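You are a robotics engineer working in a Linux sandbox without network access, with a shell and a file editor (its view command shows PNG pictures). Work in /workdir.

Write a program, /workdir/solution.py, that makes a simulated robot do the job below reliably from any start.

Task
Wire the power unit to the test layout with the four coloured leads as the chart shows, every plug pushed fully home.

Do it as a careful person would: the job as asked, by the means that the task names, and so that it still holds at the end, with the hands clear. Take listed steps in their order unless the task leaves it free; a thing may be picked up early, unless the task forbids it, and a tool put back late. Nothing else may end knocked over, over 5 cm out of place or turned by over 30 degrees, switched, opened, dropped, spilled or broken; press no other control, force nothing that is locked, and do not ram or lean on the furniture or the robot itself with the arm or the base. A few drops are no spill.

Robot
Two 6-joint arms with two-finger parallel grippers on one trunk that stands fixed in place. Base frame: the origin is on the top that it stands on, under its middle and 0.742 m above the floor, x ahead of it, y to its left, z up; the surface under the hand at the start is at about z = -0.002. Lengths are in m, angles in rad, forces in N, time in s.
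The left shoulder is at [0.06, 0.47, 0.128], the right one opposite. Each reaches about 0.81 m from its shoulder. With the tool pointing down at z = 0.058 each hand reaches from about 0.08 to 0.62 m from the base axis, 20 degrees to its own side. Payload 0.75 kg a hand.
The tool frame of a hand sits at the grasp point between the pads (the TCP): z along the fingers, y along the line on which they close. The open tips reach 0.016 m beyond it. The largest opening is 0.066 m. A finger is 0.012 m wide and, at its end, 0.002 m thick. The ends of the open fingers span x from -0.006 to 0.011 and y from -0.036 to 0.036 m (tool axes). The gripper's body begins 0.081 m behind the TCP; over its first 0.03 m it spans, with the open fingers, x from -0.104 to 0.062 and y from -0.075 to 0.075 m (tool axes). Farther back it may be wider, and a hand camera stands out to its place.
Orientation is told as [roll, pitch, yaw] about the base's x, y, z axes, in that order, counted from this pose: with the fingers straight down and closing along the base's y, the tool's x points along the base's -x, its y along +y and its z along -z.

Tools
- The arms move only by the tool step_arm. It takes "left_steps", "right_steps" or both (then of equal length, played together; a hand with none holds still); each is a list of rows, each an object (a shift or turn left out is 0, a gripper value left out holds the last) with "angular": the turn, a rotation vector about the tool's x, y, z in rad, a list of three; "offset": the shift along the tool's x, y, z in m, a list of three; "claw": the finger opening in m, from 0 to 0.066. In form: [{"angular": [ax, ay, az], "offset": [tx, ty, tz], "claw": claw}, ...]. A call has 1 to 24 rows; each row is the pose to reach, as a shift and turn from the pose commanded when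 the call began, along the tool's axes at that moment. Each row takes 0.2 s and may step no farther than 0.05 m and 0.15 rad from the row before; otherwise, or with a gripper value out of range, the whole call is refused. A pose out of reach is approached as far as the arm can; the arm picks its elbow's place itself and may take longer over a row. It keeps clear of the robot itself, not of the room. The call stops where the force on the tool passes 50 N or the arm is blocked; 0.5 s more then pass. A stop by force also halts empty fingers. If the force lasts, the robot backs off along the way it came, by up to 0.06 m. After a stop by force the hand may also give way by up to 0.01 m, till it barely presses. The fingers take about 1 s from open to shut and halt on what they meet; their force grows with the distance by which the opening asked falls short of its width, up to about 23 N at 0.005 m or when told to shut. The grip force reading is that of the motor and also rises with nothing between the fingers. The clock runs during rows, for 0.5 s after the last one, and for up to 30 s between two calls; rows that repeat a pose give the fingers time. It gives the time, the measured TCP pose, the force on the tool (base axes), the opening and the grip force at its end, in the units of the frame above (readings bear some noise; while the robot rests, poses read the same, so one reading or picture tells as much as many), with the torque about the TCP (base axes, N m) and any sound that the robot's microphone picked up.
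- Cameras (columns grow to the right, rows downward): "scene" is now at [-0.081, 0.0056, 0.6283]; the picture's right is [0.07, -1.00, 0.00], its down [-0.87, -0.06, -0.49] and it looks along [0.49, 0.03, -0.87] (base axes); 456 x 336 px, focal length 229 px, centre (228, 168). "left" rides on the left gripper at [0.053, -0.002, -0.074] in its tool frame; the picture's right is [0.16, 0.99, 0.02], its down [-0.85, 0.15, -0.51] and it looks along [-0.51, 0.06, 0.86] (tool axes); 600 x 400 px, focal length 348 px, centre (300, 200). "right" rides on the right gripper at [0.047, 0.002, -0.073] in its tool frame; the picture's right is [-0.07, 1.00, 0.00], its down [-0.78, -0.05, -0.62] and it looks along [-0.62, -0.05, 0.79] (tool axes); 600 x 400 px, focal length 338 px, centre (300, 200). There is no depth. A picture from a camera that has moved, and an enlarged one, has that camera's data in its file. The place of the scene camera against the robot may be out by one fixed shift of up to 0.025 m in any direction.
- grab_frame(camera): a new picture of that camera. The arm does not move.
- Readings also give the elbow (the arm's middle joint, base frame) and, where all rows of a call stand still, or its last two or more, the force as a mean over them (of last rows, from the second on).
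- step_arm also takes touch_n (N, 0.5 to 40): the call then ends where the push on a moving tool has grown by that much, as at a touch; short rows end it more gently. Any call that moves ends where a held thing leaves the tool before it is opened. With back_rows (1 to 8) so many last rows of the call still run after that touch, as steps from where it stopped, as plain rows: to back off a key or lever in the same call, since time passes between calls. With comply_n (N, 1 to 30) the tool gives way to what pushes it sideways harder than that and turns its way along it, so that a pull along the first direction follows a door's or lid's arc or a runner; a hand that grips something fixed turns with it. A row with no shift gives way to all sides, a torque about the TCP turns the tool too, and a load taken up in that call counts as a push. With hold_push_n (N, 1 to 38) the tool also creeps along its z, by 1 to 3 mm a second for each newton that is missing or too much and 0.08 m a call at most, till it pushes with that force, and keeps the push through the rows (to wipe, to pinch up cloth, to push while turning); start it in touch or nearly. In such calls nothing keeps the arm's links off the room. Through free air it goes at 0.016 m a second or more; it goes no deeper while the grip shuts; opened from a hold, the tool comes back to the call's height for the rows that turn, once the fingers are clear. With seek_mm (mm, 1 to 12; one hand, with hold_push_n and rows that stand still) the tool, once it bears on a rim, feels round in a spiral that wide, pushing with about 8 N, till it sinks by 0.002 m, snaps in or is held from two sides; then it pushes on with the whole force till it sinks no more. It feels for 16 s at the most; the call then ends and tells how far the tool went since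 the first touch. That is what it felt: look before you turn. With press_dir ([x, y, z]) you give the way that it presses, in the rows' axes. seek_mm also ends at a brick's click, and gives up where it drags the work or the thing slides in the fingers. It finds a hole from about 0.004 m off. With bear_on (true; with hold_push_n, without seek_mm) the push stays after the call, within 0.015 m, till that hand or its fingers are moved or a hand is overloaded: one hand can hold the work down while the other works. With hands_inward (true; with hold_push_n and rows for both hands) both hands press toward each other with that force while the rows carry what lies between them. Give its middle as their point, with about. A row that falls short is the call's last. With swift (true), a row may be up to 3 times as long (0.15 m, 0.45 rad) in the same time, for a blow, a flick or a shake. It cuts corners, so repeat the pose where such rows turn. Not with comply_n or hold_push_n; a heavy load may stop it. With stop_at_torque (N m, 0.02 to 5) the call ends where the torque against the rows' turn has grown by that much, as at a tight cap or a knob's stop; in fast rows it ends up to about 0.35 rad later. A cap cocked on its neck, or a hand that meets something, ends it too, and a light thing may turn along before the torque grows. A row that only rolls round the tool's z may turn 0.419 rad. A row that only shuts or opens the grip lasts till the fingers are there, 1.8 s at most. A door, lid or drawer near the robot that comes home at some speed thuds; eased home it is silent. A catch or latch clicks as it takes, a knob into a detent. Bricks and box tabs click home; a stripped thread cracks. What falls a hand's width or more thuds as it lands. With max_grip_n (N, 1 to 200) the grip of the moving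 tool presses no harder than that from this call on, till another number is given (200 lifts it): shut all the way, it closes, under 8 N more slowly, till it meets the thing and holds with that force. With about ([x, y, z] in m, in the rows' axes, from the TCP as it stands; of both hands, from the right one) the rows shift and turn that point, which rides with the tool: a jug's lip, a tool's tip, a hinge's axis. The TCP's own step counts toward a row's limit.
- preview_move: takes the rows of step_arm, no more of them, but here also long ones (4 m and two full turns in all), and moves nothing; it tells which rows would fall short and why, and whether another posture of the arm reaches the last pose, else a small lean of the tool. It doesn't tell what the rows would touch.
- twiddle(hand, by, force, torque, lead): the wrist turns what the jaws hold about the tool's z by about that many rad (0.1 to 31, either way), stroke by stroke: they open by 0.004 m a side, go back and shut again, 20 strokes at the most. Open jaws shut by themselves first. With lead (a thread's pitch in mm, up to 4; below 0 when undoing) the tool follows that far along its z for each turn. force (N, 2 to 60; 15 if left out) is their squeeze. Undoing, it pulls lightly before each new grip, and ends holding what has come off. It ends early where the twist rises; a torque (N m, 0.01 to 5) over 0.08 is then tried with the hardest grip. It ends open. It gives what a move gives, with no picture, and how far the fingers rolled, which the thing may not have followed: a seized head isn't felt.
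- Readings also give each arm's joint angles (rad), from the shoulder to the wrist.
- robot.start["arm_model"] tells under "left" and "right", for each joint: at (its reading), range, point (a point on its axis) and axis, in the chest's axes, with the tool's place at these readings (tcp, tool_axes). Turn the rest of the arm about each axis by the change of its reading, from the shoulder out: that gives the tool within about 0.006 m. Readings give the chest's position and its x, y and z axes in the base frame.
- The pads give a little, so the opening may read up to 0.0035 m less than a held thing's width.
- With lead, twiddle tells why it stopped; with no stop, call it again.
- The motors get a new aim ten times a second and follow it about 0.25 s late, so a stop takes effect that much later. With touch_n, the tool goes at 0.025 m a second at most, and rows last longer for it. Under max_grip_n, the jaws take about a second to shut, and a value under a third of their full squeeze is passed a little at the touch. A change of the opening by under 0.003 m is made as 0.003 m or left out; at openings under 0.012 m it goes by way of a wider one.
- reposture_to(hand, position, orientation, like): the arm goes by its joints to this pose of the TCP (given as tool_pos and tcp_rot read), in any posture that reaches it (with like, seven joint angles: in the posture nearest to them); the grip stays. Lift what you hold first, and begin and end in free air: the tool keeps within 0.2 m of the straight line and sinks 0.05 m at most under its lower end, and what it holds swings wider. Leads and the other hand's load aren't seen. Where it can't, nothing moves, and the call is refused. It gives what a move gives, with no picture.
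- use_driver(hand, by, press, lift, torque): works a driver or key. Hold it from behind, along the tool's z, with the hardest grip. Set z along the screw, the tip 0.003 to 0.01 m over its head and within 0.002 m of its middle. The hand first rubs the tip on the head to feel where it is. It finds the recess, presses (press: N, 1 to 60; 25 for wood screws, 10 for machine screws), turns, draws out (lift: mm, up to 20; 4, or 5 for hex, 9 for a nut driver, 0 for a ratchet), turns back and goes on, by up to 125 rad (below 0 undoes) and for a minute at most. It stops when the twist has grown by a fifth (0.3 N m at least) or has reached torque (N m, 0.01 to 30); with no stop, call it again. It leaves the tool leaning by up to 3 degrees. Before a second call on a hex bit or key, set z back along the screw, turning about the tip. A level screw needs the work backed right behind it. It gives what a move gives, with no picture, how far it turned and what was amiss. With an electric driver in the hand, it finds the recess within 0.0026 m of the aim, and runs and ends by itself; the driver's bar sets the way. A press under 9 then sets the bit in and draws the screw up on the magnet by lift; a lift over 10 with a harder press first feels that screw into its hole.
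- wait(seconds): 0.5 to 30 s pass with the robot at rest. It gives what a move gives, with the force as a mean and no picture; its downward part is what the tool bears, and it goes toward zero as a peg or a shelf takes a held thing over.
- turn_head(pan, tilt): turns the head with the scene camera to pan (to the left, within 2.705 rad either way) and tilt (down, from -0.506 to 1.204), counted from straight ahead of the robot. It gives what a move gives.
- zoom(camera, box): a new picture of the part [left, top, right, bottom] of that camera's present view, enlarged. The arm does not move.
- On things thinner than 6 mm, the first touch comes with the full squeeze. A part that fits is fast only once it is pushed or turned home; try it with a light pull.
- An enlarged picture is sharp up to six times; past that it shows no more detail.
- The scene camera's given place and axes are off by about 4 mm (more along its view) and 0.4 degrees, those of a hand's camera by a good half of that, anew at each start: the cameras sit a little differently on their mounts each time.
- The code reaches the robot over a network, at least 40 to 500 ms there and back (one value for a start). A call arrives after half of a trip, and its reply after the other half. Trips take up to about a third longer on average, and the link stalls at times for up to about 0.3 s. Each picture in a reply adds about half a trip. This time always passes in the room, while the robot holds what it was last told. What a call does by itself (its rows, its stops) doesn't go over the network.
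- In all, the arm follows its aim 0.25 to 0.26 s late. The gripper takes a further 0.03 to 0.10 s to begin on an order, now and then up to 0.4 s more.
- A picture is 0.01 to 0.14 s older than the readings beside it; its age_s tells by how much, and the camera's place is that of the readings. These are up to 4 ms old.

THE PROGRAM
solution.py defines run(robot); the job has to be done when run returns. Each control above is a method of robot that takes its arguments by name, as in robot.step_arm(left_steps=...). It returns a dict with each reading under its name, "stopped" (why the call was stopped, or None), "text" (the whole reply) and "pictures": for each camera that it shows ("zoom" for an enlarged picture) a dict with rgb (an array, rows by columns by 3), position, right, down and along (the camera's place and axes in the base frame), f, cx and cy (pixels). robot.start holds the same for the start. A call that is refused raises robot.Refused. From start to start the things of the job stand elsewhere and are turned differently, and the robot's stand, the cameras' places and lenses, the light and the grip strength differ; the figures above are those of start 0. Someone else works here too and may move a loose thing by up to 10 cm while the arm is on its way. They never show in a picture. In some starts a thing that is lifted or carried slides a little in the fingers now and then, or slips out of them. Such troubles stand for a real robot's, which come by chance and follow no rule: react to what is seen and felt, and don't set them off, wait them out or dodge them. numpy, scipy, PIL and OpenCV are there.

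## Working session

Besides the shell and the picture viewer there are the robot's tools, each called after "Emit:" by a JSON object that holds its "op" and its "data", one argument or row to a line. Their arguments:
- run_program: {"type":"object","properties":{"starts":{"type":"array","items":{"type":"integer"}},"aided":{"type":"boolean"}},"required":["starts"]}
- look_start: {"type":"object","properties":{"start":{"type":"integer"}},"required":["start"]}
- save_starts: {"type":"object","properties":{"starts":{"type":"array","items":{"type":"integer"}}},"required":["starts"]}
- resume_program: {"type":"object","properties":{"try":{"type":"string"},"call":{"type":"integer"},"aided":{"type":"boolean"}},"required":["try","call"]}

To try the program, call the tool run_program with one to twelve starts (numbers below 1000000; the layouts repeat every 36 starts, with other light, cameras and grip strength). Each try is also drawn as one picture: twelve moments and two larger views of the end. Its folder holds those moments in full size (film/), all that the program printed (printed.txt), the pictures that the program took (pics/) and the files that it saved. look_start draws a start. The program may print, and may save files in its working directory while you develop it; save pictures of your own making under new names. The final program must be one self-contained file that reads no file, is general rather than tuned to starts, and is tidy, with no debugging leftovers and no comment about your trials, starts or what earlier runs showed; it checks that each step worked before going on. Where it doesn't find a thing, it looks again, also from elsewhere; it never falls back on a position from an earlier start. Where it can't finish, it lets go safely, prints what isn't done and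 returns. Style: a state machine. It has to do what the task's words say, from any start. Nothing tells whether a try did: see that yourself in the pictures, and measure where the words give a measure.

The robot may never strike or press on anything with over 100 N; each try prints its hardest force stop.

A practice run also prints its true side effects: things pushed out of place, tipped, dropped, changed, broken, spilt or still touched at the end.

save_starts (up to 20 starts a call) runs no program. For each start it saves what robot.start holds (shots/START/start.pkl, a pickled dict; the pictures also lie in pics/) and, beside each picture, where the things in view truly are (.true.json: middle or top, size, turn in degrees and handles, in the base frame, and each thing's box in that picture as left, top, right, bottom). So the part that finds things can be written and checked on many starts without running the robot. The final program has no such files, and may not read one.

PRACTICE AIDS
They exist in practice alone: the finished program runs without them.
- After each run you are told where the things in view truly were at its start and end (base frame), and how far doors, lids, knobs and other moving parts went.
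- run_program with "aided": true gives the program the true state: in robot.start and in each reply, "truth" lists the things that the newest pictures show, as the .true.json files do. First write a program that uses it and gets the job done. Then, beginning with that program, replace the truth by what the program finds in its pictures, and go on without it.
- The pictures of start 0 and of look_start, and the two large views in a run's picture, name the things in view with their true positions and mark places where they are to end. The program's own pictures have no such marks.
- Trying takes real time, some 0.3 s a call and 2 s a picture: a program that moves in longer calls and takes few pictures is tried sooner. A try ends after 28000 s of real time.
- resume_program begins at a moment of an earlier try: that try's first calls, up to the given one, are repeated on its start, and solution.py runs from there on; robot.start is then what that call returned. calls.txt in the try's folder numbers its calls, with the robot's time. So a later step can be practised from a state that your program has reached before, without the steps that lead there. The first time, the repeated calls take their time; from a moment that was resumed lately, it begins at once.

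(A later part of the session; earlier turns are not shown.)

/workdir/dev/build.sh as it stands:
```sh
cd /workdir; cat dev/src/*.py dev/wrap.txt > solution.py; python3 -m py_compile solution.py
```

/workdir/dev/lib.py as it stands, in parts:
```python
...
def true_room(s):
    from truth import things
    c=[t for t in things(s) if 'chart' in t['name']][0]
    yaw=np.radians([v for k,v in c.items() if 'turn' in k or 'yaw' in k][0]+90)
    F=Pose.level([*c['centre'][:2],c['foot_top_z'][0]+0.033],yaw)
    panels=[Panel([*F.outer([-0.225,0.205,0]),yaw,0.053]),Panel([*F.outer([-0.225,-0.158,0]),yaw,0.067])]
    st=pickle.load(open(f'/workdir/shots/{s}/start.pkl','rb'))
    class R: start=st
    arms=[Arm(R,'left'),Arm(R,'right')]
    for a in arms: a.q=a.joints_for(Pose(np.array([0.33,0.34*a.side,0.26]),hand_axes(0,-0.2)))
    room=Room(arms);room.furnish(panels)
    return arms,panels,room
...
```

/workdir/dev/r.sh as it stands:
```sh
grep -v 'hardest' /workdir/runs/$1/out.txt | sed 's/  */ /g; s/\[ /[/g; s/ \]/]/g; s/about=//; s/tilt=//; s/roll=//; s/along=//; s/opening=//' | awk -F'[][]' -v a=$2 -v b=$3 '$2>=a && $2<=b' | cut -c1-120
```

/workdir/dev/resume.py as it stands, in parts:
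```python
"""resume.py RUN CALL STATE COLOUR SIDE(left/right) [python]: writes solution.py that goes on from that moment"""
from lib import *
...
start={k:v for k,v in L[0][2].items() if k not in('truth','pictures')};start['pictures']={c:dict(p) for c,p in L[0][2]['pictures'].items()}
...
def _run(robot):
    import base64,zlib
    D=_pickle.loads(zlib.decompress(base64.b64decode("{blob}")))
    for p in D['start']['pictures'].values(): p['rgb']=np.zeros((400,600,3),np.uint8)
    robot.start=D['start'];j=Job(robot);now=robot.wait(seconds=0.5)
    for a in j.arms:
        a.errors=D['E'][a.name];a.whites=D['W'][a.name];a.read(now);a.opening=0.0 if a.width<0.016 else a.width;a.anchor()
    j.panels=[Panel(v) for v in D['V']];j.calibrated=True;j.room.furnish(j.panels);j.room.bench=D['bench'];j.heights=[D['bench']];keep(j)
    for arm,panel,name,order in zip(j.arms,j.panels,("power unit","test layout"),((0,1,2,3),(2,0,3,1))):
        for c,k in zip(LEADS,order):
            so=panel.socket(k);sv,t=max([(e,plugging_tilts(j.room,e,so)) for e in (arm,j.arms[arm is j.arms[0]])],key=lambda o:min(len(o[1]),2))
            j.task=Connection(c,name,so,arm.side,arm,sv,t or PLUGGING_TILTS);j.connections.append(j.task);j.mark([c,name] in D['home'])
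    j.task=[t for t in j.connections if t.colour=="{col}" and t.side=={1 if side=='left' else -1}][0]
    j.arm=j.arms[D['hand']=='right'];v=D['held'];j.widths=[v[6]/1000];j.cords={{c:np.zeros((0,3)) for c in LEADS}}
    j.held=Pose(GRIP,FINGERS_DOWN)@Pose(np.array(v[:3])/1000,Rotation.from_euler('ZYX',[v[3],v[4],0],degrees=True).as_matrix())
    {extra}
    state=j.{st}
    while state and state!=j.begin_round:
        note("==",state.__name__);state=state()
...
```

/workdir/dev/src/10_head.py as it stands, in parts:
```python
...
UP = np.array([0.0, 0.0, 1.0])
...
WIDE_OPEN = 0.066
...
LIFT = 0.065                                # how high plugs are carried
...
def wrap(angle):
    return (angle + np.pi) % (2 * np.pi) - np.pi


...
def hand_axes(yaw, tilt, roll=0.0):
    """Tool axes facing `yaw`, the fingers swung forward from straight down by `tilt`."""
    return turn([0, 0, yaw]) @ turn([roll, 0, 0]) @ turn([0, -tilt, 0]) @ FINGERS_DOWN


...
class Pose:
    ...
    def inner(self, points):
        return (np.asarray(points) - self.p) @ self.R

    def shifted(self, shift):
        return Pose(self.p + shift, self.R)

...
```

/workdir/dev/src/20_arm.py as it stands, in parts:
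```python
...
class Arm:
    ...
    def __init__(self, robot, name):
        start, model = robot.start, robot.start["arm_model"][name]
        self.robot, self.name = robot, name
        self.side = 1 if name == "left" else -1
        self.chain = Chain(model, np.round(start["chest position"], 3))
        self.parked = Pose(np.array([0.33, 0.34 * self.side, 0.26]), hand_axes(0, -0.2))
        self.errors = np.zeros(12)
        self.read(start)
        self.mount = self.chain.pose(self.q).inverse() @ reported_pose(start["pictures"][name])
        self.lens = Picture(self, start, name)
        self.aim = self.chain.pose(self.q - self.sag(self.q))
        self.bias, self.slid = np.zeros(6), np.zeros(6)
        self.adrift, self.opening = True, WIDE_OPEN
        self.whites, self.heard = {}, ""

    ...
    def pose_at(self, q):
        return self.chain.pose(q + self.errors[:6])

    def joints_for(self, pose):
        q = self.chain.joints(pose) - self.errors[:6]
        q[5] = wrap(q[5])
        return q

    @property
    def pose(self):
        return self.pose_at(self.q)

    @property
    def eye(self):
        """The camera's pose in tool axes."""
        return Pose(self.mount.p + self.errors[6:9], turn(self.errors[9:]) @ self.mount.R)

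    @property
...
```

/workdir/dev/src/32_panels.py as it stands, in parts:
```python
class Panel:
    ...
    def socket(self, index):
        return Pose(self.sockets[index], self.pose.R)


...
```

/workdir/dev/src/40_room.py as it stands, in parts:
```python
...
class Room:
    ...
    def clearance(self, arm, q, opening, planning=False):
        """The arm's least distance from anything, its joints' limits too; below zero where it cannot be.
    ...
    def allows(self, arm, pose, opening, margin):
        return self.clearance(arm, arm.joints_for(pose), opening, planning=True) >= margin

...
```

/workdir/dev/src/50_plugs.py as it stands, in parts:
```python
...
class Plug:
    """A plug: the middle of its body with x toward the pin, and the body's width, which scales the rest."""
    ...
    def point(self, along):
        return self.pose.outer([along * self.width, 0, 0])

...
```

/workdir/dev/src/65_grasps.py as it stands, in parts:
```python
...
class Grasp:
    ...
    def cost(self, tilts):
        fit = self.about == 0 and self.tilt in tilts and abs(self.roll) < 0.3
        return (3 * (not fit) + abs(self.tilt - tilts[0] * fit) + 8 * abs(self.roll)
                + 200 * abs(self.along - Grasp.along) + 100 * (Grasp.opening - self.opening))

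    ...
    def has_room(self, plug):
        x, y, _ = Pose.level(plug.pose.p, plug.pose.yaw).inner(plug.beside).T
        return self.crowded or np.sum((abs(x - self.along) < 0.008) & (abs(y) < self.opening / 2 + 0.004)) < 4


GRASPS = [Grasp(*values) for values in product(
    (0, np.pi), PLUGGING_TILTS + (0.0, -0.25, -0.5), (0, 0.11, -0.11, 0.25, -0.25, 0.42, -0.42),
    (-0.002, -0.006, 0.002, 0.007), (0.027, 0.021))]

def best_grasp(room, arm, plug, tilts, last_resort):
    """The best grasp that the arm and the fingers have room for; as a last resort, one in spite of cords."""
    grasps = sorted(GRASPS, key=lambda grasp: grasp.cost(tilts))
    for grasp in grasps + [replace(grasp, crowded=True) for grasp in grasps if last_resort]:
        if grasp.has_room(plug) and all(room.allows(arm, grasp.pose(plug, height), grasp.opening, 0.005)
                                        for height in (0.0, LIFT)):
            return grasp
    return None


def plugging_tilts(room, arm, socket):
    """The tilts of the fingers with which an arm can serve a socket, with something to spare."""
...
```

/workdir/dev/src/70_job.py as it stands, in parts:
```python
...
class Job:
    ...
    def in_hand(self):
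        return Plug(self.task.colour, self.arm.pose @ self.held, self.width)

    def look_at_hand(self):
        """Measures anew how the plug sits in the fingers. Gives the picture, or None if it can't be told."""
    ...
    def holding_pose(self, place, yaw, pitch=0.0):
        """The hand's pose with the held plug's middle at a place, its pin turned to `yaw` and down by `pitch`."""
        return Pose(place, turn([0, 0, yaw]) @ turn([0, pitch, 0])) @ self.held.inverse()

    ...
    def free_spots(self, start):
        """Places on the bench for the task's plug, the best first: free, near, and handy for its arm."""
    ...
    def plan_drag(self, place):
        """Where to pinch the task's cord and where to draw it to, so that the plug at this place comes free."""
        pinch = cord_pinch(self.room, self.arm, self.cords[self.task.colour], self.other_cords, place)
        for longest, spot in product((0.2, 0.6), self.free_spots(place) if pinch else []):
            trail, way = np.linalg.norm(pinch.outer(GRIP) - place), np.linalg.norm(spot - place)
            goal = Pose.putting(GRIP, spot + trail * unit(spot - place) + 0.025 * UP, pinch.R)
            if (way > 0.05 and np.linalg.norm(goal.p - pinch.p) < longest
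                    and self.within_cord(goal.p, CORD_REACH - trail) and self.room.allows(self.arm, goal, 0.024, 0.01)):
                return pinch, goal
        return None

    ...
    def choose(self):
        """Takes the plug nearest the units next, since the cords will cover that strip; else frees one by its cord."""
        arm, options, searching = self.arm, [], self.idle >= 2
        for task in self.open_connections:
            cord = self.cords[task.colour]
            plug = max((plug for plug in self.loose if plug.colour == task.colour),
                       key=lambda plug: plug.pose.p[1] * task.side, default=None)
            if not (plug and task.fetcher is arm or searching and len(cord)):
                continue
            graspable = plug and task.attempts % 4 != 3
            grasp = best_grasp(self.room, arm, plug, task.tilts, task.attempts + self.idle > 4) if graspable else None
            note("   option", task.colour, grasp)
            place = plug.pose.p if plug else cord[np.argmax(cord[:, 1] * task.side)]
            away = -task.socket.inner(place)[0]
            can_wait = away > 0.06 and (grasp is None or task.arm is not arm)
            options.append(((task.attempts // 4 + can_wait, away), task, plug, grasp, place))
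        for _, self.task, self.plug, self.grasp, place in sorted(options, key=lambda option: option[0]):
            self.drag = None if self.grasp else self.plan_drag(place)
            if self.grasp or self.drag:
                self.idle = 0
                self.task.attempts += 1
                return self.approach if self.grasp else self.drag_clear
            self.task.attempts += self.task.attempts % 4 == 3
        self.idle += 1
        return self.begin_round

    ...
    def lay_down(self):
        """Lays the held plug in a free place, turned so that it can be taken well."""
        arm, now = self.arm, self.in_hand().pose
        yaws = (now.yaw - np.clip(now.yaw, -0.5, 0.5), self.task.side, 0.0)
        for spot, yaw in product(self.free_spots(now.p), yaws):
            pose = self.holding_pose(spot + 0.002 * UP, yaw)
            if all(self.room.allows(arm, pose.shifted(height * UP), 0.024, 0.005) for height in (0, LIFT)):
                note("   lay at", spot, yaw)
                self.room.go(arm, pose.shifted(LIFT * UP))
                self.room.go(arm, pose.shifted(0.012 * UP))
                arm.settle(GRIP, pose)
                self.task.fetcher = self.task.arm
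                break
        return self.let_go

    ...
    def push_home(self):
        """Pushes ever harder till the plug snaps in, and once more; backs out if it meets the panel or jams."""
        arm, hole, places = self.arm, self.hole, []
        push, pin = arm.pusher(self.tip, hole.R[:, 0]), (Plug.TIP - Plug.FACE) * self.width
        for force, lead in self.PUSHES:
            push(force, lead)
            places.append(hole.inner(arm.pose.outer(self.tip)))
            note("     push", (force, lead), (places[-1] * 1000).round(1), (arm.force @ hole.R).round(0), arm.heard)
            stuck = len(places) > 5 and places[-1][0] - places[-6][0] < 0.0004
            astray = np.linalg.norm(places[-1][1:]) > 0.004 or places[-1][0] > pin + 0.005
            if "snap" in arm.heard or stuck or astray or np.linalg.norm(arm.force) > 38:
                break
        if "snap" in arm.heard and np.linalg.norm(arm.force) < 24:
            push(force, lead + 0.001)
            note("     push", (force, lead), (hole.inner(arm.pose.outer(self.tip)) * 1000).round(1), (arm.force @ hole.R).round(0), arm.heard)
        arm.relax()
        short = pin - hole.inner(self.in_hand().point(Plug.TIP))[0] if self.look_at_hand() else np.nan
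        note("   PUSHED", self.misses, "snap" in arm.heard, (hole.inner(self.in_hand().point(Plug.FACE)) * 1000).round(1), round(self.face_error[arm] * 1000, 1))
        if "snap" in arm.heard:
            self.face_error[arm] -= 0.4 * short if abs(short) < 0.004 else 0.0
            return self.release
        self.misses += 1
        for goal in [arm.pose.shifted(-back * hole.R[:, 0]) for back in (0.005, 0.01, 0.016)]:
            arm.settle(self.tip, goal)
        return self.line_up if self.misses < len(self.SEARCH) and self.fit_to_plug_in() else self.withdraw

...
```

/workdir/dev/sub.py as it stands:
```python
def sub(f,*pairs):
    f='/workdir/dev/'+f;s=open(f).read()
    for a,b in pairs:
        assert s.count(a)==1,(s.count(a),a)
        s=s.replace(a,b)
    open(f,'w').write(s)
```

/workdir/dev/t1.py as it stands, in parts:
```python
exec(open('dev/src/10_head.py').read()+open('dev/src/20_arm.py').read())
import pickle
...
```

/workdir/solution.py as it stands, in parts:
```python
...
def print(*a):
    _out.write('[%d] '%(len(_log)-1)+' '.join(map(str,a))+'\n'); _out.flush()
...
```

View /workdir/tmp/m.png

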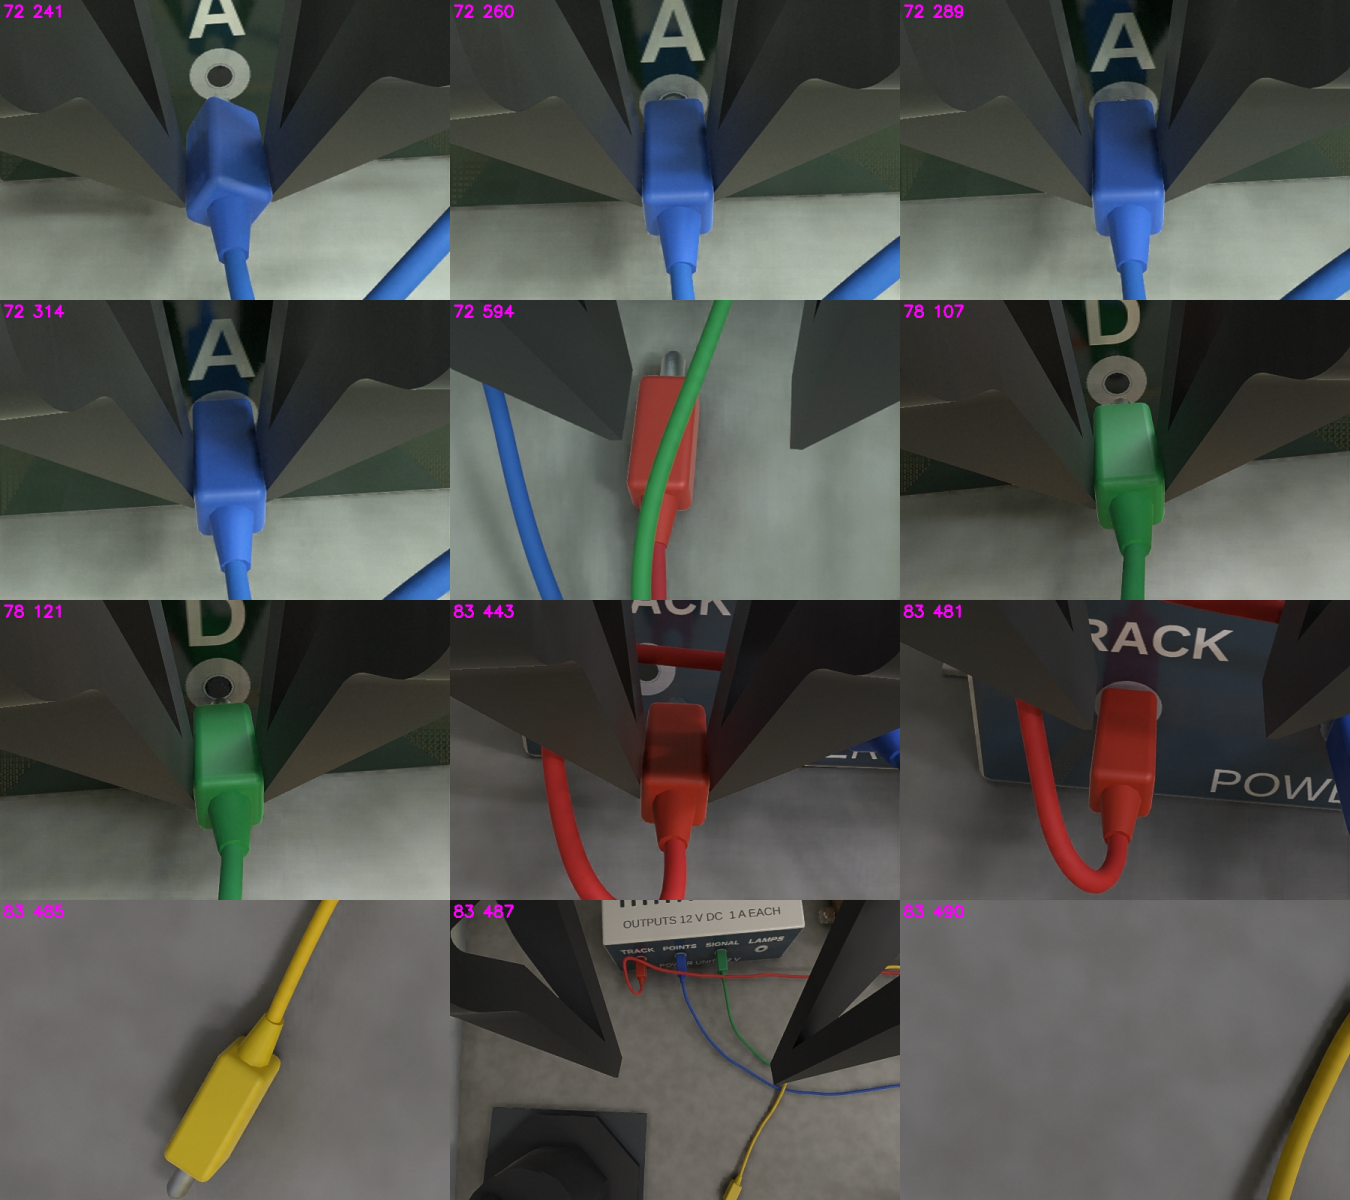

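```bash
cd /workdir/dev && python3 - <<'E'
from sub import sub
sub('src/65_grasps.py',
('''def best_grasp(room, arm, plug, tilts, last_resort):
    """The best grasp that the arm and the fingers have room for; as a last resort, one in spite of cords."""
    grasps = sorted(GRASPS, key=lambda grasp: grasp.cost(tilts))
    for grasp in grasps + [replace(grasp, crowded=True) for grasp in grasps if last_resort]:
        if grasp.has_room(plug) and all(room.allows(arm, grasp.pose(plug, height), grasp.opening, 0.005)
                                        for height in (0.0, LIFT)):
            return grasp
''','''def swing(pose, side):
    """How far a plug is turned from the units, counted round the way in which its lead's end on that side lies."""
    return wrap(pose.yaw - side) + side


def best_grasp(room, arm, plug, task, last_resort):
    """The best grasp that the arm and the fingers have room for; as a last resort, one in spite of cords."""
    def winds_cord(grasp):
        q = arm.joints_for(grasp.pose(plug))
        return grasp.about == 0 and abs(arm.side * (q[5] - q[0]) - swing(plug.pose, task.side)) > np.pi

    grasps = sorted(GRASPS, key=lambda grasp: grasp.cost(task.tilts))
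    for grasp in grasps + [replace(grasp, crowded=True) for grasp in grasps if last_resort]:
        if (grasp.has_room(plug) and not winds_cord(grasp)
                and all(room.allows(arm, grasp.pose(plug, height), grasp.opening, 0.005) for height in (0, LIFT))):
            return grasp
'''))
sub('src/20_arm.py',
('''    @property
    def pose(self):''','''    def spins(self, start, end):
        """Whether the wrist has to go the long way round between two poses."""
        return abs(self.joints_for(end)[5] - self.joints_for(start)[5]) > np.pi

    @property
    def pose(self):'''),
('Pose(np.array([0.33, 0.34 * self.side, 0.26]), hand_axes(0, -0.2))','Pose(np.array([0.37, 0.34 * self.side, 0.26]), hand_axes(0, 0.05))'))
sub('src/70_job.py',
('best_grasp(self.room, arm, plug, task.tilts, task.attempts + self.idle > 4)','best_grasp(self.room, arm, plug, task, task.attempts + self.idle > 4)'),
('''        yaws = (now.yaw - np.clip(now.yaw, -0.5, 0.5), self.task.side, 0.0)
        for spot, yaw in product(self.free_spots(now.p), yaws):
            pose = self.holding_pose(spot + 0.002 * UP, yaw)
            if all(self.room.allows(arm, pose.shifted(height * UP), 0.024, 0.005) for height in (0, LIFT)):
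''','''        turned = swing(now, self.task.side)
        yaws = (np.clip(turned - np.clip(turned, -0.5, 0.5), -1.1, 1.1), self.task.side, 0.0)
        for spot, yaw in product(self.free_spots(now.p), yaws):
            pose = self.holding_pose(spot + 0.002 * UP, yaw)
            if not arm.spins(arm.pose, pose) and all(self.room.allows(arm, pose.shifted(height * UP), 0.024, 0.005)
                                                     for height in (0, LIFT)):
'''),
('''            if (way > 0.05 and np.linalg.norm(goal.p - pinch.p) < longest
''','''            if (way > 0.05 and np.linalg.norm(goal.p - pinch.p) < longest and not self.arm.spins(pinch, goal)
'''),
('''        short = pin - hole.inner(self.in_hand().point(Plug.TIP))[0] if self.look_at_hand() else np.nan
''','''        depth = hole.inner(self.in_hand().point(Plug.TIP))[0] if self.look_at_hand() else np.nan
'''),
('''            self.face_error[arm] -= 0.4 * short if abs(short) < 0.004 else 0.0
            return self.release
''','''            self.face_error[arm] += 0.4 * (depth - pin) if abs(depth - pin) < 0.004 else 0.0
            return self.release
        self.face_error[arm] += 0.7 * depth if stuck and -0.005 < depth < 0 else 0.0
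'''))
sub('resume.py',('while state and state!=j.begin_round:','while state and state!=j.scan_bench:'))
E
sed -i 's/a.q=a.joints_for(Pose(np.array(\[0.33,0.34\*a.side,0.26\]),hand_axes(0,-0.2)))/a.q=a.joints_for(a.parked)/' lib.py
cat > t.py <<'E'
from lib import *
o=[]
for s in range(36):
    if not os.path.exists(f'/workdir/shots/{s}/start.pkl'): continue
    arms,panels,room=true_room(s)
    T=[len(plugging_tilts(room,a,p.socket(k))) for a,p in zip(arms,panels) for k in range(4)]+[len(plugging_tilts(room,arms[0],panels[1].socket(0)))]
    o.append([room.clearance(a,a.q,WIDE_OPEN) for a in arms])
    if min(T)<2: print(s,T)
print(np.min(o,0))
E
python3 t.py; grep -n -e '== line_up' ../runs/023_start81/out.txt | head -2; python3 resume.py 023_start81 $(grep '== line_up' ../runs/023_start81/out.txt | head -1 | sed 's/\[\([0-9]*\)\].*/\1/') release $(grep '== line_up' ../runs/023_start81/out.txt | head -1 | cut -d"'" -f2) right "j.line_up();j.enter();push=j.arm.pusher(j.tip,j.hole.R[:,0]);[push(f,0.001) for f in (4,6,8)];note(j.arm.heard,j.hole.inner(j.arm.pose.outer(j.tip)));j.arm.relax()"
```

```text
1 [1, 3, 3, 3, 3, 3, 3, 3, 3]
18 [2, 3, 3, 3, 1, 3, 3, 3, 3]
26 [2, 3, 3, 3, 0, 3, 3, 3, 3]
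27 [1, 1, 3, 3, 0, 3, 3, 3, 3]
28 [3, 3, 3, 3, 3, 3, 3, 3, 1]
31 [2, 3, 3, 3, 1, 3, 3, 3, 3]
[0.0321 0.027 ]
30:[104] == line_up right ('green', 'test layout')
72:[151] == line_up right ('red', 'test layout')
```

Emit:
{"op": "resume_program", "data": {
  "try": "023_start81",
  "call": 104
}}

```text
start 81: the program ran to its end; ended at 272 s after 48 calls; force stops 0; side effects: none; picture: runs/024_start81/film.png
truly, at the start (base frame, m): red lead middle [0.254, -0.021, 0.0]; red plug middle [0.282, 0.266, 0.004], turned 105.0 degrees; red plug middle [0.241, -0.319, 0.004], turned 170.0 degrees; blue lead middle [0.102, 0.001, 0.0]; blue plug middle [0.176, 0.248, 0.004], turned 123.0 degrees; blue plug middle [0.126, -0.284, 0.004], turned 69.0 degrees; green lead middle [0.334, 0.103, 0.0]; green plug middle [0.349, 0.392, 0.004], turned 112.0 degrees; green plug middle [0.323, -0.185, 0.004], turned -96.0 degrees; yellow lead middle [0.215, 0.096, 0.0]; yellow plug middle [0.23, 0.389, 0.004], turned 98.0 degrees; yellow plug middle [0.186, -0.19, 0.004], turned 54.0 degrees; test layout chart middle [0.621, 0.06, 0.132], turned -92.0 degrees
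truly, at the end (base frame, m): red lead middle [0.254, -0.021, 0.0]; red plug middle [0.282, 0.266, 0.004], turned 105.0 degrees; red plug middle [0.241, -0.319, 0.004], turned 170.0 degrees; blue lead middle [0.102, 0.001, 0.0]; blue plug middle [0.176, 0.248, 0.004], turned 123.0 degrees; blue plug middle [0.126, -0.284, 0.004], turned 69.0 degrees; green lead middle [0.318, 0.061, 0.004]; green plug middle [0.349, 0.357, 0.004], turned -156.0 degrees; green plug middle [0.376, -0.187, 0.029], turned -6.0 degrees; yellow lead middle [0.215, 0.096, 0.0]; yellow plug middle [0.23, 0.389, 0.004], turned 98.0 degrees; yellow plug middle [0.186, -0.19, 0.004], turned 54.0 degrees; grey model paint pot middle [0.628, -0.241, 0.023], turned 93.0 degrees; yellow model paint pot middle [0.625, -0.342, 0.023], turned 3.0 degrees; blue model paint pot middle [0.656, -0.299, 0.023], turned 40.0 degrees; test layout chart middle [0.621, 0.06, 0.132], turned -92.0 degrees
```

```bash
cd /workdir/dev && sh r.sh 024_start81 0 100 | grep -v settle
```

```text
[6] held green [2.8 -0.3 -0.3] ypr [-0.4 22.6 -0.5] w 12.26 m 0.94 0.0112
[6] hole 0.97 [-0. -0.2 -0.5]
[15] [0.0045 0. 0.0007]
[16] == release
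[20] seat green [-5. 0.3 0.] 0.99
[20] == begin_round
[20] == check_socket
[24] seat green [-4.5 0.5 -0.] 0.95
[26] seat green [-4.6 -0. -0.] 0.99
[28] seat green [-4.5 0.2 -0.] 0.92
[28] == take_again
[35] shut 0.0112 [0.04 0.96 0.43]
[36] held green [2.2 -0.3 -2.] ypr [1.4 19.4 0.] w 12.26 m 0.94 0.0112
[36] == push_home
[37] push (4, 0.001) [5.2 0. -0.3] [-4. 0. 1.] 
[38] push (6, 0.001) [5.2 0.1 -0.3] [-6. 0. 1.] 
[39] push (8, 0.001) [5.3 0.2 -0.3] [-7. 0. 1.] 
[40] push (10, 0.001) [7.6 0. -0.2] [-6. 1. -1.] 
[41] push (12, 0.001) [9.1 0.2 -0.1] [-11. 1. 0.] snap
[42] push (12, 0.001) [9.2 0.4 -0.1] [-13. -2. 2.] snap
[44] held green [2.3 -0.4 -2.4] ypr [0.8 18.7 -0.9] w 12.26 m 0.89 0.0112
[44] PUSHED 0 True [0.7 -0.1 -0.7] 0.0
[44] == release
[48] seat green [-0.9 0.2 0.] 0.94
[48] == begin_round
[48] cpu 1.868751847
```

```bash
cd /workdir/dev && grep -h ' seat ' ../runs/0{19,20,23}*/out.txt | sed 's/\[ */[/g' | awk '{gsub(/[][]/,""); print $4, $NF}' | sort -n | head -12 | tr '\n' ';'; echo; grep -h ' seat ' ../runs/0{19,20,23}*/out.txt | awk '{print $NF}' | sort -n | head -12 | tr '\n' ' '; sh build.sh
```

```text
-5.3 0.07;-2.7 0.1;-1.8 0.98;-1.4 1.0;-1.3 0.95;-1.3 1.0;-1.2 1.0;-1.1 1.0;-1. 1.0;-1. 1.0;-0.9 0.86;-0.9 1.0;
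0.07 0.09 0.1 0.76 0.77 0.83 0.85 0.86 0.86 0.87 0.88 0.88 
```

Emit:
{"op": "run_program", "data": {
  "starts": [73,74,76,84,85,86,93,97,100,101,106,107]
}}

```text
start 73: the program ran to its end; ended at 1208 s after 698 calls; force stops 0; side effects: none; picture: runs/025_start73/film.png
truly, at the start (base frame, m): red lead middle [0.287, -0.013, -0.007]; red plug middle [0.248, 0.285, -0.003], turned 0.0 degrees; red plug middle [0.329, -0.31, -0.003], turned -155.0 degrees; blue lead middle [0.101, -0.028, -0.007]; blue plug middle [0.021, 0.261, -0.003], turned -15.0 degrees; blue plug middle [0.182, -0.317, -0.003], turned 73.0 degrees; green lead middle [0.163, 0.012, -0.007]; green plug middle [0.09, 0.303, -0.003], turned -38.0 degrees; green plug middle [0.236, -0.279, -0.003], turned -105.0 degrees; yellow lead middle [0.149, 0.116, -0.005]; yellow plug middle [0.194, 0.395, -0.003], turned 2.0 degrees; yellow plug middle [0.099, -0.152, -0.003], turned 62.0 degrees; test layout chart middle [0.554, 0.096, 0.12], turned -86.0 degrees; grey model paint pot middle [0.574, -0.223, 0.015], turned 35.0 degrees
truly, at the end (base frame, m): red lead middle [0.228, 0.115, 0.0]; red plug middle [0.293, 0.365, 0.023], turned -154.0 degrees; blue lead middle [0.17, 0.143, 0.002]; blue plug middle [0.297, 0.313, 0.023], turned -174.0 degrees; blue plug middle [0.319, 0.024, 0.023], turned -27.0 degrees; green lead middle [0.211, 0.032, 0.001]; green plug middle [0.301, 0.26, 0.023], turned -106.0 degrees; yellow lead middle [0.175, 0.086, 0.004]; yellow plug middle [0.305, 0.208, 0.023], turned -152.0 degrees; yellow plug middle [0.324, -0.042, 0.023], turned 31.0 degrees; blue model paint pot middle [0.595, -0.287, 0.015], turned 23.0 degrees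; grey model paint pot middle [0.574, -0.223, 0.015], turned 35.0 degrees; brown model paint pot middle [0.611, -0.405, 0.015], turned -74.0 degrees; test layout chart middle [0.554, 0.096, 0.12], turned -86.0 degrees; yellow model paint pot middle [0.654, -0.355, 0.015], turned 5.0 degrees

start 74: the program ran to its end; ended at 826 s after 528 calls; force stops 0; side effects: none; picture: runs/025_start74/film.png
truly, at the start (base frame, m): red lead middle [0.384, -0.048, -0.003]; red plug middle [0.38, 0.252, 0.001], turned -11.0 degrees; red plug middle [0.39, -0.348, 0.001], turned -157.0 degrees; blue lead middle [0.141, -0.093, -0.003]; blue plug middle [0.144, 0.181, 0.001], turned 37.0 degrees; blue plug middle [0.185, -0.364, 0.001], turned 129.0 degrees; green lead middle [0.334, 0.027, -0.003]; green plug middle [0.363, 0.302, 0.001], turned 133.0 degrees; green plug middle [0.313, -0.262, 0.001], turned 152.0 degrees; yellow lead middle [0.267, 0.02, -0.003]; yellow plug middle [0.251, 0.319, 0.001], turned 9.0 degrees; yellow plug middle [0.283, -0.28, 0.001], turned -161.0 degrees; test layout chart middle [0.647, 0.069, 0.131], turned -89.0 degrees; grey model paint pot middle [0.659, -0.207, 0.019], turned 34.0 degrees
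truly, at the end (base frame, m): red lead middle [0.316, 0.109, 0.007]; red plug middle [0.396, 0.355, 0.027], turned -164.0 degrees; red plug middle [0.405, -0.118, 0.027], turned -64.0 degrees; blue lead middle [0.264, 0.133, 0.007]; blue plug middle [0.397, 0.303, 0.028], turned -2.0 degrees; blue plug middle [0.402, 0.013, 0.028], turned 130.0 degrees; green lead middle [0.302, 0.031, 0.005]; green plug middle [0.406, -0.183, 0.028], turned -100.0 degrees; yellow lead middle [0.257, 0.073, 0.006]; blue model paint pot middle [0.67, -0.309, 0.019], turned 49.0 degrees; grey model paint pot middle [0.659, -0.207, 0.019], turned 34.0 degrees; brown model paint pot middle [0.688, -0.396, 0.019], turned -84.0 degrees; yellow model paint pot middle [0.704, -0.352, 0.019], turned -34.0 degrees; test layout chart middle [0.647, 0.069, 0.131], turned -89.0 degrees

start 76: the program ran to its end; ended at 1051 s after 643 calls; force stops 0; side effects: none; picture: runs/025_start76/film.png
truly, at the start (base frame, m): red lead middle [0.327, -0.043, -0.002]; red plug middle [0.297, 0.246, 0.001], turned 30.0 degrees; red plug middle [0.36, -0.323, 0.001], turned -30.0 degrees; blue lead middle [0.178, -0.092, -0.003]; blue plug middle [0.17, 0.188, 0.001], turned 102.0 degrees; blue plug middle [0.193, -0.378, 0.001], turned 87.0 degrees; green lead middle [0.339, 0.03, -0.003]; green plug middle [0.296, 0.307, 0.001], turned 56.0 degrees; green plug middle [0.375, -0.24, 0.001], turned 82.0 degrees; yellow lead middle [0.142, 0.022, -0.003]; yellow plug middle [0.063, 0.287, 0.001], turned 71.0 degrees; yellow plug middle [0.26, -0.239, 0.001], turned 118.0 degrees; test layout chart middle [0.612, 0.125, 0.131], turned -84.0 degrees
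truly, at the end (base frame, m): red lead middle [0.288, 0.127, 0.012]; red plug middle [0.343, 0.383, 0.027], turned 96.0 degrees; red plug middle [0.396, -0.086, 0.026], turned -32.0 degrees; blue lead middle [0.263, 0.127, 0.006]; blue plug middle [0.382, 0.042, 0.027], turned -71.0 degrees; green lead middle [0.278, 0.067, 0.005]; green plug middle [0.354, 0.281, 0.026], turned -151.0 degrees; green plug middle [0.404, -0.15, 0.027], turned -27.0 degrees; yellow lead middle [0.233, 0.1, 0.005]; test layout chart middle [0.612, 0.125, 0.131], turned -84.0 degrees; brown model paint pot middle [0.673, -0.333, 0.018], turned -22.0 degrees; grey model paint pot middle [0.671, -0.201, 0.018], turned 65.0 degrees; yellow model paint pot middle [0.729, -0.3, 0.018], turned -27.0 degrees; blue model paint pot middle [0.719, -0.245, 0.018], turned 18.0 degrees

start 84: the program ran to its end; ended at 1532 s after 1010 calls; force stops 0; side effects: none; picture: runs/025_start84/film.png
truly, at the start (base frame, m): red lead middle [0.182, 0.0, -0.006]; red plug middle [0.143, 0.297, -0.002], turned -17.0 degrees; red plug middle [0.223, -0.297, -0.002], turned -132.0 degrees; blue lead middle [0.246, 0.194, -0.005]; blue plug middle [0.19, 0.488, -0.002], turned -29.0 degrees; blue plug middle [0.303, -0.099, -0.002], turned 147.0 degrees; green lead middle [0.245, 0.133, -0.004]; green plug middle [0.304, -0.145, -0.002], turned 70.0 degrees; yellow lead middle [0.126, 0.039, -0.006]; yellow plug middle [0.071, 0.32, -0.002], turned 109.0 degrees; yellow plug middle [0.124, -0.23, -0.002], turned 121.0 degrees; test layout chart middle [0.581, 0.111, 0.128], turned -89.0 degrees; grey model paint pot middle [0.595, -0.199, 0.016], turned 51.0 degrees
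truly, at the end (base frame, m): red lead middle [0.252, 0.148, 0.005]; red plug middle [0.339, 0.393, 0.024], turned -151.0 degrees; blue lead middle [0.27, 0.194, 0.012]; blue plug middle [0.34, 0.343, 0.024], turned 93.0 degrees; blue plug middle [0.345, 0.05, 0.024], turned -74.0 degrees; green lead middle [0.251, 0.067, 0.003]; green plug middle [0.341, 0.292, 0.024], turned 106.0 degrees; green plug middle [0.348, -0.142, 0.024], turned -72.0 degrees; yellow lead middle [0.204, 0.083, 0.003]; yellow plug middle [0.342, 0.241, 0.024], turned -39.0 degrees; yellow model paint pot middle [0.584, -0.318, 0.016], turned -59.0 degrees; grey model paint pot middle [0.595, -0.199, 0.016], turned 51.0 degrees; blue model paint pot middle [0.636, -0.285, 0.016], turned 17.0 degrees; test layout chart middle [0.581, 0.111, 0.128], turned -89.0 degrees; brown model paint pot middle [0.654, -0.419, 0.016], turned -104.0 degrees

start 85: the program ran to its end; ended at 1004 s after 624 calls; force stops 0; side effects: none; picture: runs/025_start85/film.png
truly, at the start (base frame, m): red lead middle [0.17, -0.056, -0.007]; red plug middle [0.188, 0.225, -0.004], turned 52.0 degrees; blue lead middle [0.357, -0.027, -0.006]; blue plug middle [0.385, 0.271, -0.004], turned -41.0 degrees; blue plug middle [0.328, -0.325, -0.004], turned -19.0 degrees; green lead middle [0.332, 0.064, -0.005]; green plug middle [0.394, 0.324, -0.004], turned 125.0 degrees; green plug middle [0.31, -0.224, -0.004], turned 9.0 degrees; yellow lead middle [0.298, 0.167, -0.007]; yellow plug middle [0.315, 0.445, -0.004], turned 39.0 degrees; yellow plug middle [0.277, -0.115, -0.004], turned 91.0 degrees; test layout chart middle [0.632, 0.08, 0.114], turned -88.0 degrees; grey model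 paint pot middle [0.659, -0.268, 0.016], turned 108.0 degrees
truly, at the end (base frame, m): red lead middle [0.311, 0.127, 0.005]; red plug middle [0.404, 0.363, 0.022], turned 105.0 degrees; red plug middle [0.403, -0.106, 0.022], turned -49.0 degrees; blue lead middle [0.353, 0.106, 0.006]; blue plug middle [0.403, 0.02, 0.023], turned 175.0 degrees; green lead middle [0.336, 0.065, 0.0]; green plug middle [0.403, -0.169, 0.022], turned 1.0 degrees; yellow lead middle [0.266, 0.11, 0.0]; yellow model paint pot middle [0.661, -0.342, 0.016], turned -63.0 degrees; grey model paint pot middle [0.659, -0.268, 0.016], turned 108.0 degrees; brown model paint pot middle [0.671, -0.406, 0.016], turned -80.0 degrees; test layout chart middle [0.632, 0.08, 0.114], turned -88.0 degrees; blue model paint pot middle [0.704, -0.303, 0.016], turned 12.0 degrees

start 86: the program ran to its end; ended at 1059 s after 606 calls; force stops 0; side effects: none; picture: runs/025_start86/film.png
truly, at the start (base frame, m): red lead middle [0.327, -0.002, -0.006]; red plug middle [0.358, 0.298, -0.002], turned 1.0 degrees; red plug middle [0.298, -0.301, -0.002], turned 169.0 degrees; blue lead middle [0.12, 0.029, -0.006]; blue plug middle [0.123, 0.31, -0.002], turned 41.0 degrees; blue plug middle [0.151, -0.261, -0.002], turned 74.0 degrees; green lead middle [0.306, 0.123, -0.006]; green plug middle [0.347, 0.421, -0.002], turned -1.0 degrees; green plug middle [0.267, -0.175, -0.002], turned 168.0 degrees; yellow lead middle [0.186, 0.137, -0.006]; yellow plug middle [0.214, 0.41, -0.002], turned 37.0 degrees; yellow plug middle [0.207, -0.137, -0.002], turned 154.0 degrees; yellow model paint pot middle [0.573, -0.365, 0.015], turned -80.0 degrees; test layout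 chart middle [0.6, 0.076, 0.128], turned -94.0 degrees
truly, at the end (base frame, m): red lead middle [0.276, 0.154, 0.002]; red plug middle [0.373, 0.394, 0.026], turned 53.0 degrees; red plug middle [0.35, -0.082, 0.025], turned -30.0 degrees; blue lead middle [0.221, 0.197, 0.004]; blue plug middle [0.371, 0.34, 0.026], turned -42.0 degrees; blue plug middle [0.357, 0.053, 0.025], turned 14.0 degrees; green lead middle [0.287, 0.088, 0.002]; green plug middle [0.368, 0.286, 0.026], turned -83.0 degrees; green plug middle [0.347, -0.15, 0.025], turned 17.0 degrees; yellow lead middle [0.215, 0.116, 0.003]; yellow plug middle [0.365, 0.232, 0.025], turned -114.0 degrees; yellow plug middle [0.354, -0.015, 0.025], turned -20.0 degrees; yellow model paint pot middle [0.573, -0.365, 0.015], turned -80.0 degrees; blue model paint pot middle [0.594, -0.286, 0.015], turned 56.0 degrees; grey model paint pot middle [0.595, -0.184, 0.015], turned 107.0 degrees; brown model paint pot middle [0.646, -0.427, 0.015], turned -39.0 degrees

start 93: the program ran to its end; ended at 956 s after 555 calls; force stops 0; side effects: none; picture: runs/025_start93/film.png
truly, at the start (base frame, m): red lead middle [0.314, -0.039, -0.006]; red plug middle [0.344, 0.248, -0.002], turned 71.0 degrees; red plug middle [0.298, -0.333, -0.002], turned -138.0 degrees; blue lead middle [0.128, -0.005, -0.006]; green lead middle [0.318, 0.107, -0.005]; green plug middle [0.283, -0.186, -0.002], turned -177.0 degrees; yellow lead middle [0.145, 0.112, -0.005]; test layout chart middle [0.603, 0.068, 0.128], turned -91.0 degrees; grey model paint pot middle [0.593, -0.239, 0.015], turned 108.0 degrees
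truly, at the end (base frame, m): red lead middle [0.29, 0.148, 0.007]; blue lead middle [0.226, 0.188, 0.003]; blue plug middle [0.369, 0.348, 0.023], turned -5.0 degrees; blue plug middle [0.361, 0.054, 0.023], turned -25.0 degrees; green lead middle [0.277, 0.094, 0.001]; green plug middle [0.368, 0.298, 0.023], turned 136.0 degrees; green plug middle [0.355, -0.135, 0.023], turned 17.0 degrees; yellow lead middle [0.227, 0.154, 0.003]; yellow plug middle [0.366, 0.247, 0.023], turned 50.0 degrees; yellow plug middle [0.359, -0.009, 0.023], turned 36.0 degrees; yellow model paint pot middle [0.586, -0.313, 0.015], turned 1.0 degrees; grey model paint pot middle [0.593, -0.239, 0.015], turned 108.0 degrees; brown model paint pot middle [0.61, -0.389, 0.015], turned -68.0 degrees; blue model paint pot middle [0.654, -0.295, 0.015], turned 19.0 degrees; test layout chart middle [0.603, 0.068, 0.128], turned -91.0 degrees

start 97: the program ran to its end; ended at 1087 s after 607 calls; force stops 0; side effects: none; picture: runs/025_start97/film.png
truly, at the start (base frame, m): red lead middle [0.358, 0.003, -0.002]; red plug middle [0.363, 0.303, 0.002], turned 2.0 degrees; red plug middle [0.355, -0.298, 0.002], turned -178.0 degrees; blue lead middle [0.183, -0.03, -0.002]; blue plug middle [0.101, 0.235, 0.002], turned 90.0 degrees; blue plug middle [0.252, -0.306, 0.002], turned 90.0 degrees; green lead middle [0.336, 0.151, -0.002]; green plug middle [0.343, 0.451, 0.002], turned -5.0 degrees; green plug middle [0.332, -0.15, 0.002], turned 178.0 degrees; yellow lead middle [0.186, 0.054, -0.001]; yellow plug middle [0.202, 0.324, 0.002], turned 75.0 degrees; yellow plug middle [0.254, -0.21, 0.002], turned 137.0 degrees; test layout chart middle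 [0.644, 0.069, 0.123], turned -92.0 degrees; grey model paint pot middle [0.653, -0.256, 0.021], turned 90.0 degrees
truly, at the end (base frame, m): red lead middle [0.335, 0.129, 0.005]; red plug middle [0.412, 0.366, 0.028], turned 177.0 degrees; red plug middle [0.398, -0.11, 0.029], turned -60.0 degrees; blue lead middle [0.279, 0.133, 0.008]; blue plug middle [0.411, 0.313, 0.029], turned -96.0 degrees; blue plug middle [0.402, 0.024, 0.029], turned -43.0 degrees; green lead middle [0.308, 0.061, 0.007]; green plug middle [0.409, 0.259, 0.03], turned -31.0 degrees; green plug middle [0.396, -0.176, 0.029], turned -92.0 degrees; yellow lead middle [0.261, 0.09, 0.007]; yellow plug middle [0.408, 0.206, 0.03], turned -48.0 degrees; yellow plug middle [0.4, -0.043, 0.029], turned -25.0 degrees; yellow model paint pot middle [0.656, -0.36, 0.021], turned 12.0 degrees; grey model paint pot middle [0.653, -0.256, 0.021], turned 90.0 degrees; blue model paint pot middle [0.699, -0.301, 0.021], turned 7.0 degrees; brown model paint pot middle [0.691, -0.447, 0.021], turned -74.0 degrees

start 100: the program ran to its end; ended at 114 s after 72 calls; force stops 0; side effects: none; picture: runs/025_start100/film.png
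truly, at the start (base frame, m): red lead middle [0.355, -0.139, 0.001]; red plug middle [0.319, 0.155, 0.004], turned 50.0 degrees; red plug middle [0.393, -0.434, 0.004], turned 119.0 degrees; blue lead middle [0.202, -0.057, 0.001]; blue plug middle [0.207, 0.226, 0.004], turned 53.0 degrees; blue plug middle [0.181, -0.339, 0.004], turned 40.0 degrees; green lead middle [0.276, 0.008, 0.001]; green plug middle [0.237, 0.306, 0.004], turned -73.0 degrees; green plug middle [0.317, -0.289, 0.004], turned -90.0 degrees; yellow lead middle [0.347, 0.042, 0.001]; yellow plug middle [0.34, 0.339, 0.004], turned 32.0 degrees; yellow plug middle [0.325, -0.253, 0.004], turned -20.0 degrees; test layout chart middle [0.64, -0.027, 0.135], turned -94.0 degrees; grey model paint pot middle [0.599, -0.38, 0.022], turned 14.0 degrees
truly, at the end (base frame, m): red lead middle [0.355, -0.139, 0.001]; red plug middle [0.319, 0.155, 0.004], turned 50.0 degrees; red plug middle [0.393, -0.434, 0.004], turned 119.0 degrees; blue lead middle [0.202, -0.057, 0.001]; blue plug middle [0.207, 0.226, 0.004], turned 53.0 degrees; blue plug middle [0.181, -0.339, 0.004], turned 40.0 degrees; green lead middle [0.276, 0.008, 0.001]; green plug middle [0.237, 0.306, 0.004], turned -73.0 degrees; green plug middle [0.317, -0.289, 0.004], turned -90.0 degrees; yellow lead middle [0.347, 0.042, 0.001]; yellow plug middle [0.34, 0.339, 0.004], turned 32.0 degrees; yellow plug middle [0.325, -0.253, 0.004], turned -20.0 degrees; grey model paint pot middle [0.599, -0.38, 0.022], turned 14.0 degrees; test layout chart middle [0.64, -0.027, 0.135], turned -94.0 degrees; blue model paint pot middle [0.659, -0.403, 0.022], turned 26.0 degrees; brown model paint pot middle [0.617, -0.504, 0.022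], turned -119.0 degrees

start 101: the program ran to its end; ended at 968 s after 646 calls; force stops 0; side effects: none; picture: runs/025_start101/film.png
truly, at the start (base frame, m): red lead middle [0.31, -0.061, 0.001]; red plug middle [0.355, 0.236, 0.005], turned 81.0 degrees; red plug middle [0.223, -0.337, 0.005], turned 124.0 degrees; blue lead middle [0.271, 0.022, 0.001]; blue plug middle [0.281, 0.272, 0.005], turned 148.0 degrees; green lead middle [0.35, 0.12, 0.0]; green plug middle [0.355, 0.395, 0.005], turned 59.0 degrees; green plug middle [0.322, -0.171, 0.005], turned 114.0 degrees; yellow lead middle [0.054, 0.093, 0.0]; yellow plug middle [0.127, -0.185, 0.005], turned 142.0 degrees; test layout chart middle [0.602, 0.006, 0.134], turned -97.0 degrees; grey model paint pot middle [0.559, -0.3, 0.021], turned 104.0 degrees
truly, at the end (base frame, m): red lead middle [0.282, 0.123, 0.011]; red plug middle [0.338, -0.113, 0.032], turned 51.0 degrees; blue lead middle [0.231, 0.147, 0.008]; blue plug middle [0.352, 0.022, 0.032], turned -48.0 degrees; green lead middle [0.275, 0.062, 0.009]; green plug middle [0.331, -0.18, 0.032], turned -48.0 degrees; yellow lead middle [0.211, 0.078, 0.011]; yellow plug middle [0.371, 0.201, 0.032], turned -36.0 degrees; yellow plug middle [0.345, -0.046, 0.032], turned -6.0 degrees; grey model paint pot middle [0.559, -0.3, 0.021], turned 104.0 degrees; brown model paint pot middle [0.557, -0.427, 0.021], turned -68.0 degrees; blue model paint pot middle [0.622, -0.338, 0.021], turned 6.0 degrees; yellow model paint pot middle [0.622, -0.385, 0.021], turned -19.0 degrees; test layout chart middle [0.602, 0.006, 0.134], turned -97.0 degrees

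start 106: the program ran to its end; ended at 976 s after 619 calls; force stops 0; side effects: none; picture: runs/025_start106/film.png
truly, at the start (base frame, m): red lead middle [0.228, -0.011, -0.005]; red plug middle [0.23, 0.27, -0.001], turned 144.0 degrees; red plug middle [0.206, -0.291, -0.001], turned 49.0 degrees; blue lead middle [0.13, 0.045, -0.005]; blue plug middle [0.153, 0.318, -0.001], turned 150.0 degrees; blue plug middle [0.18, -0.216, -0.001], turned 51.0 degrees; green lead middle [0.309, 0.145, -0.005]; green plug middle [0.336, 0.428, -0.001], turned 82.0 degrees; green plug middle [0.301, -0.116, -0.001], turned 78.0 degrees; yellow lead middle [0.28, 0.14, -0.004]; yellow plug middle [0.282, 0.41, -0.001], turned 67.0 degrees; yellow plug middle [0.192, -0.093, -0.001], turned 21.0 degrees; test layout chart middle [0.555, 0.055, 0.118], turned -93.0 degrees; grey model paint pot middle [0.529, -0.264, 0.015], turned 114.0 degrees
truly, at the end (base frame, m): red lead middle [0.241, 0.111, 0.004]; red plug middle [0.328, 0.357, 0.026], turned -93.0 degrees; red plug middle [0.305, -0.119, 0.026], turned 5.0 degrees; blue lead middle [0.178, 0.143, 0.004]; blue plug middle [0.326, 0.303, 0.027], turned -10.0 degrees; blue plug middle [0.312, 0.016, 0.026], turned -92.0 degrees; green lead middle [0.25, 0.048, 0.005]; green plug middle [0.323, 0.249, 0.027], turned -16.0 degrees; green plug middle [0.302, -0.187, 0.026], turned -78.0 degrees; yellow lead middle [0.253, 0.082, 0.005]; yellow plug middle [0.32, 0.196, 0.026], turned -127.0 degrees; yellow plug middle [0.308, -0.051, 0.026], turned -51.0 degrees; yellow model paint pot middle [0.538, -0.373, 0.015], turned -28.0 degrees; grey model paint pot middle [0.529, -0.264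, 0.015], turned 114.0 degrees; brown model paint pot middle [0.571, -0.438, 0.015], turned -96.0 degrees; blue model paint pot middle [0.59, -0.304, 0.015], turned 20.0 degrees

start 107: the program ran to its end; ended at 961 s after 548 calls; force stops 0; side effects: none; picture: runs/025_start107/film.png
truly, at the start (base frame, m): red lead middle [0.294, 0.108, -0.004]; red plug middle [0.22, 0.398, -0.001], turned -27.0 degrees; red plug middle [0.37, -0.181, -0.001], turned 177.0 degrees; blue lead middle [0.174, -0.054, -0.004]; blue plug middle [0.126, 0.232, -0.001], turned -4.0 degrees; blue plug middle [0.243, -0.308, -0.001], turned 101.0 degrees; green lead middle [0.292, 0.011, -0.003]; green plug middle [0.28, 0.284, 0.001], turned 79.0 degrees; green plug middle [0.296, -0.269, -0.001], turned 165.0 degrees; yellow lead middle [0.158, 0.001, -0.005]; yellow plug middle [0.189, 0.293, -0.001], turned -72.0 degrees; yellow plug middle [0.104, -0.282, -0.001], turned 109.0 degrees; test layout chart middle [0.597, 0.107, 0.127], turned -81.0 degrees
truly, at the end (base frame, m): red lead middle [0.268, 0.103, 0.003]; red plug middle [0.329, 0.352, 0.024], turned 108.0 degrees; red plug middle [0.384, -0.116, 0.024], turned -65.0 degrees; blue lead middle [0.224, 0.115, 0.004]; blue plug middle [0.335, 0.301, 0.025], turned 11.0 degrees; blue plug middle [0.369, 0.01, 0.024], turned -71.0 degrees; green lead middle [0.272, 0.02, 0.003]; green plug middle [0.341, 0.251, 0.025], turned -23.0 degrees; green plug middle [0.391, -0.179, 0.025], turned -107.0 degrees; yellow lead middle [0.222, 0.047, 0.003]; yellow plug middle [0.347, 0.201, 0.024], turned 104.0 degrees; yellow plug middle [0.377, -0.053, 0.025], turned -108.0 degrees; test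 layout chart middle [0.597, 0.107, 0.127], turned -81.0 degrees; blue model paint pot middle [0.664, -0.266, 0.016], turned 32.0 degrees; brown model paint pot middle [0.68, -0.411, 0.016], turned -16.0 degrees; yellow model paint pot middle [0.69, -0.348, 0.016], turned -58.0 degrees
```

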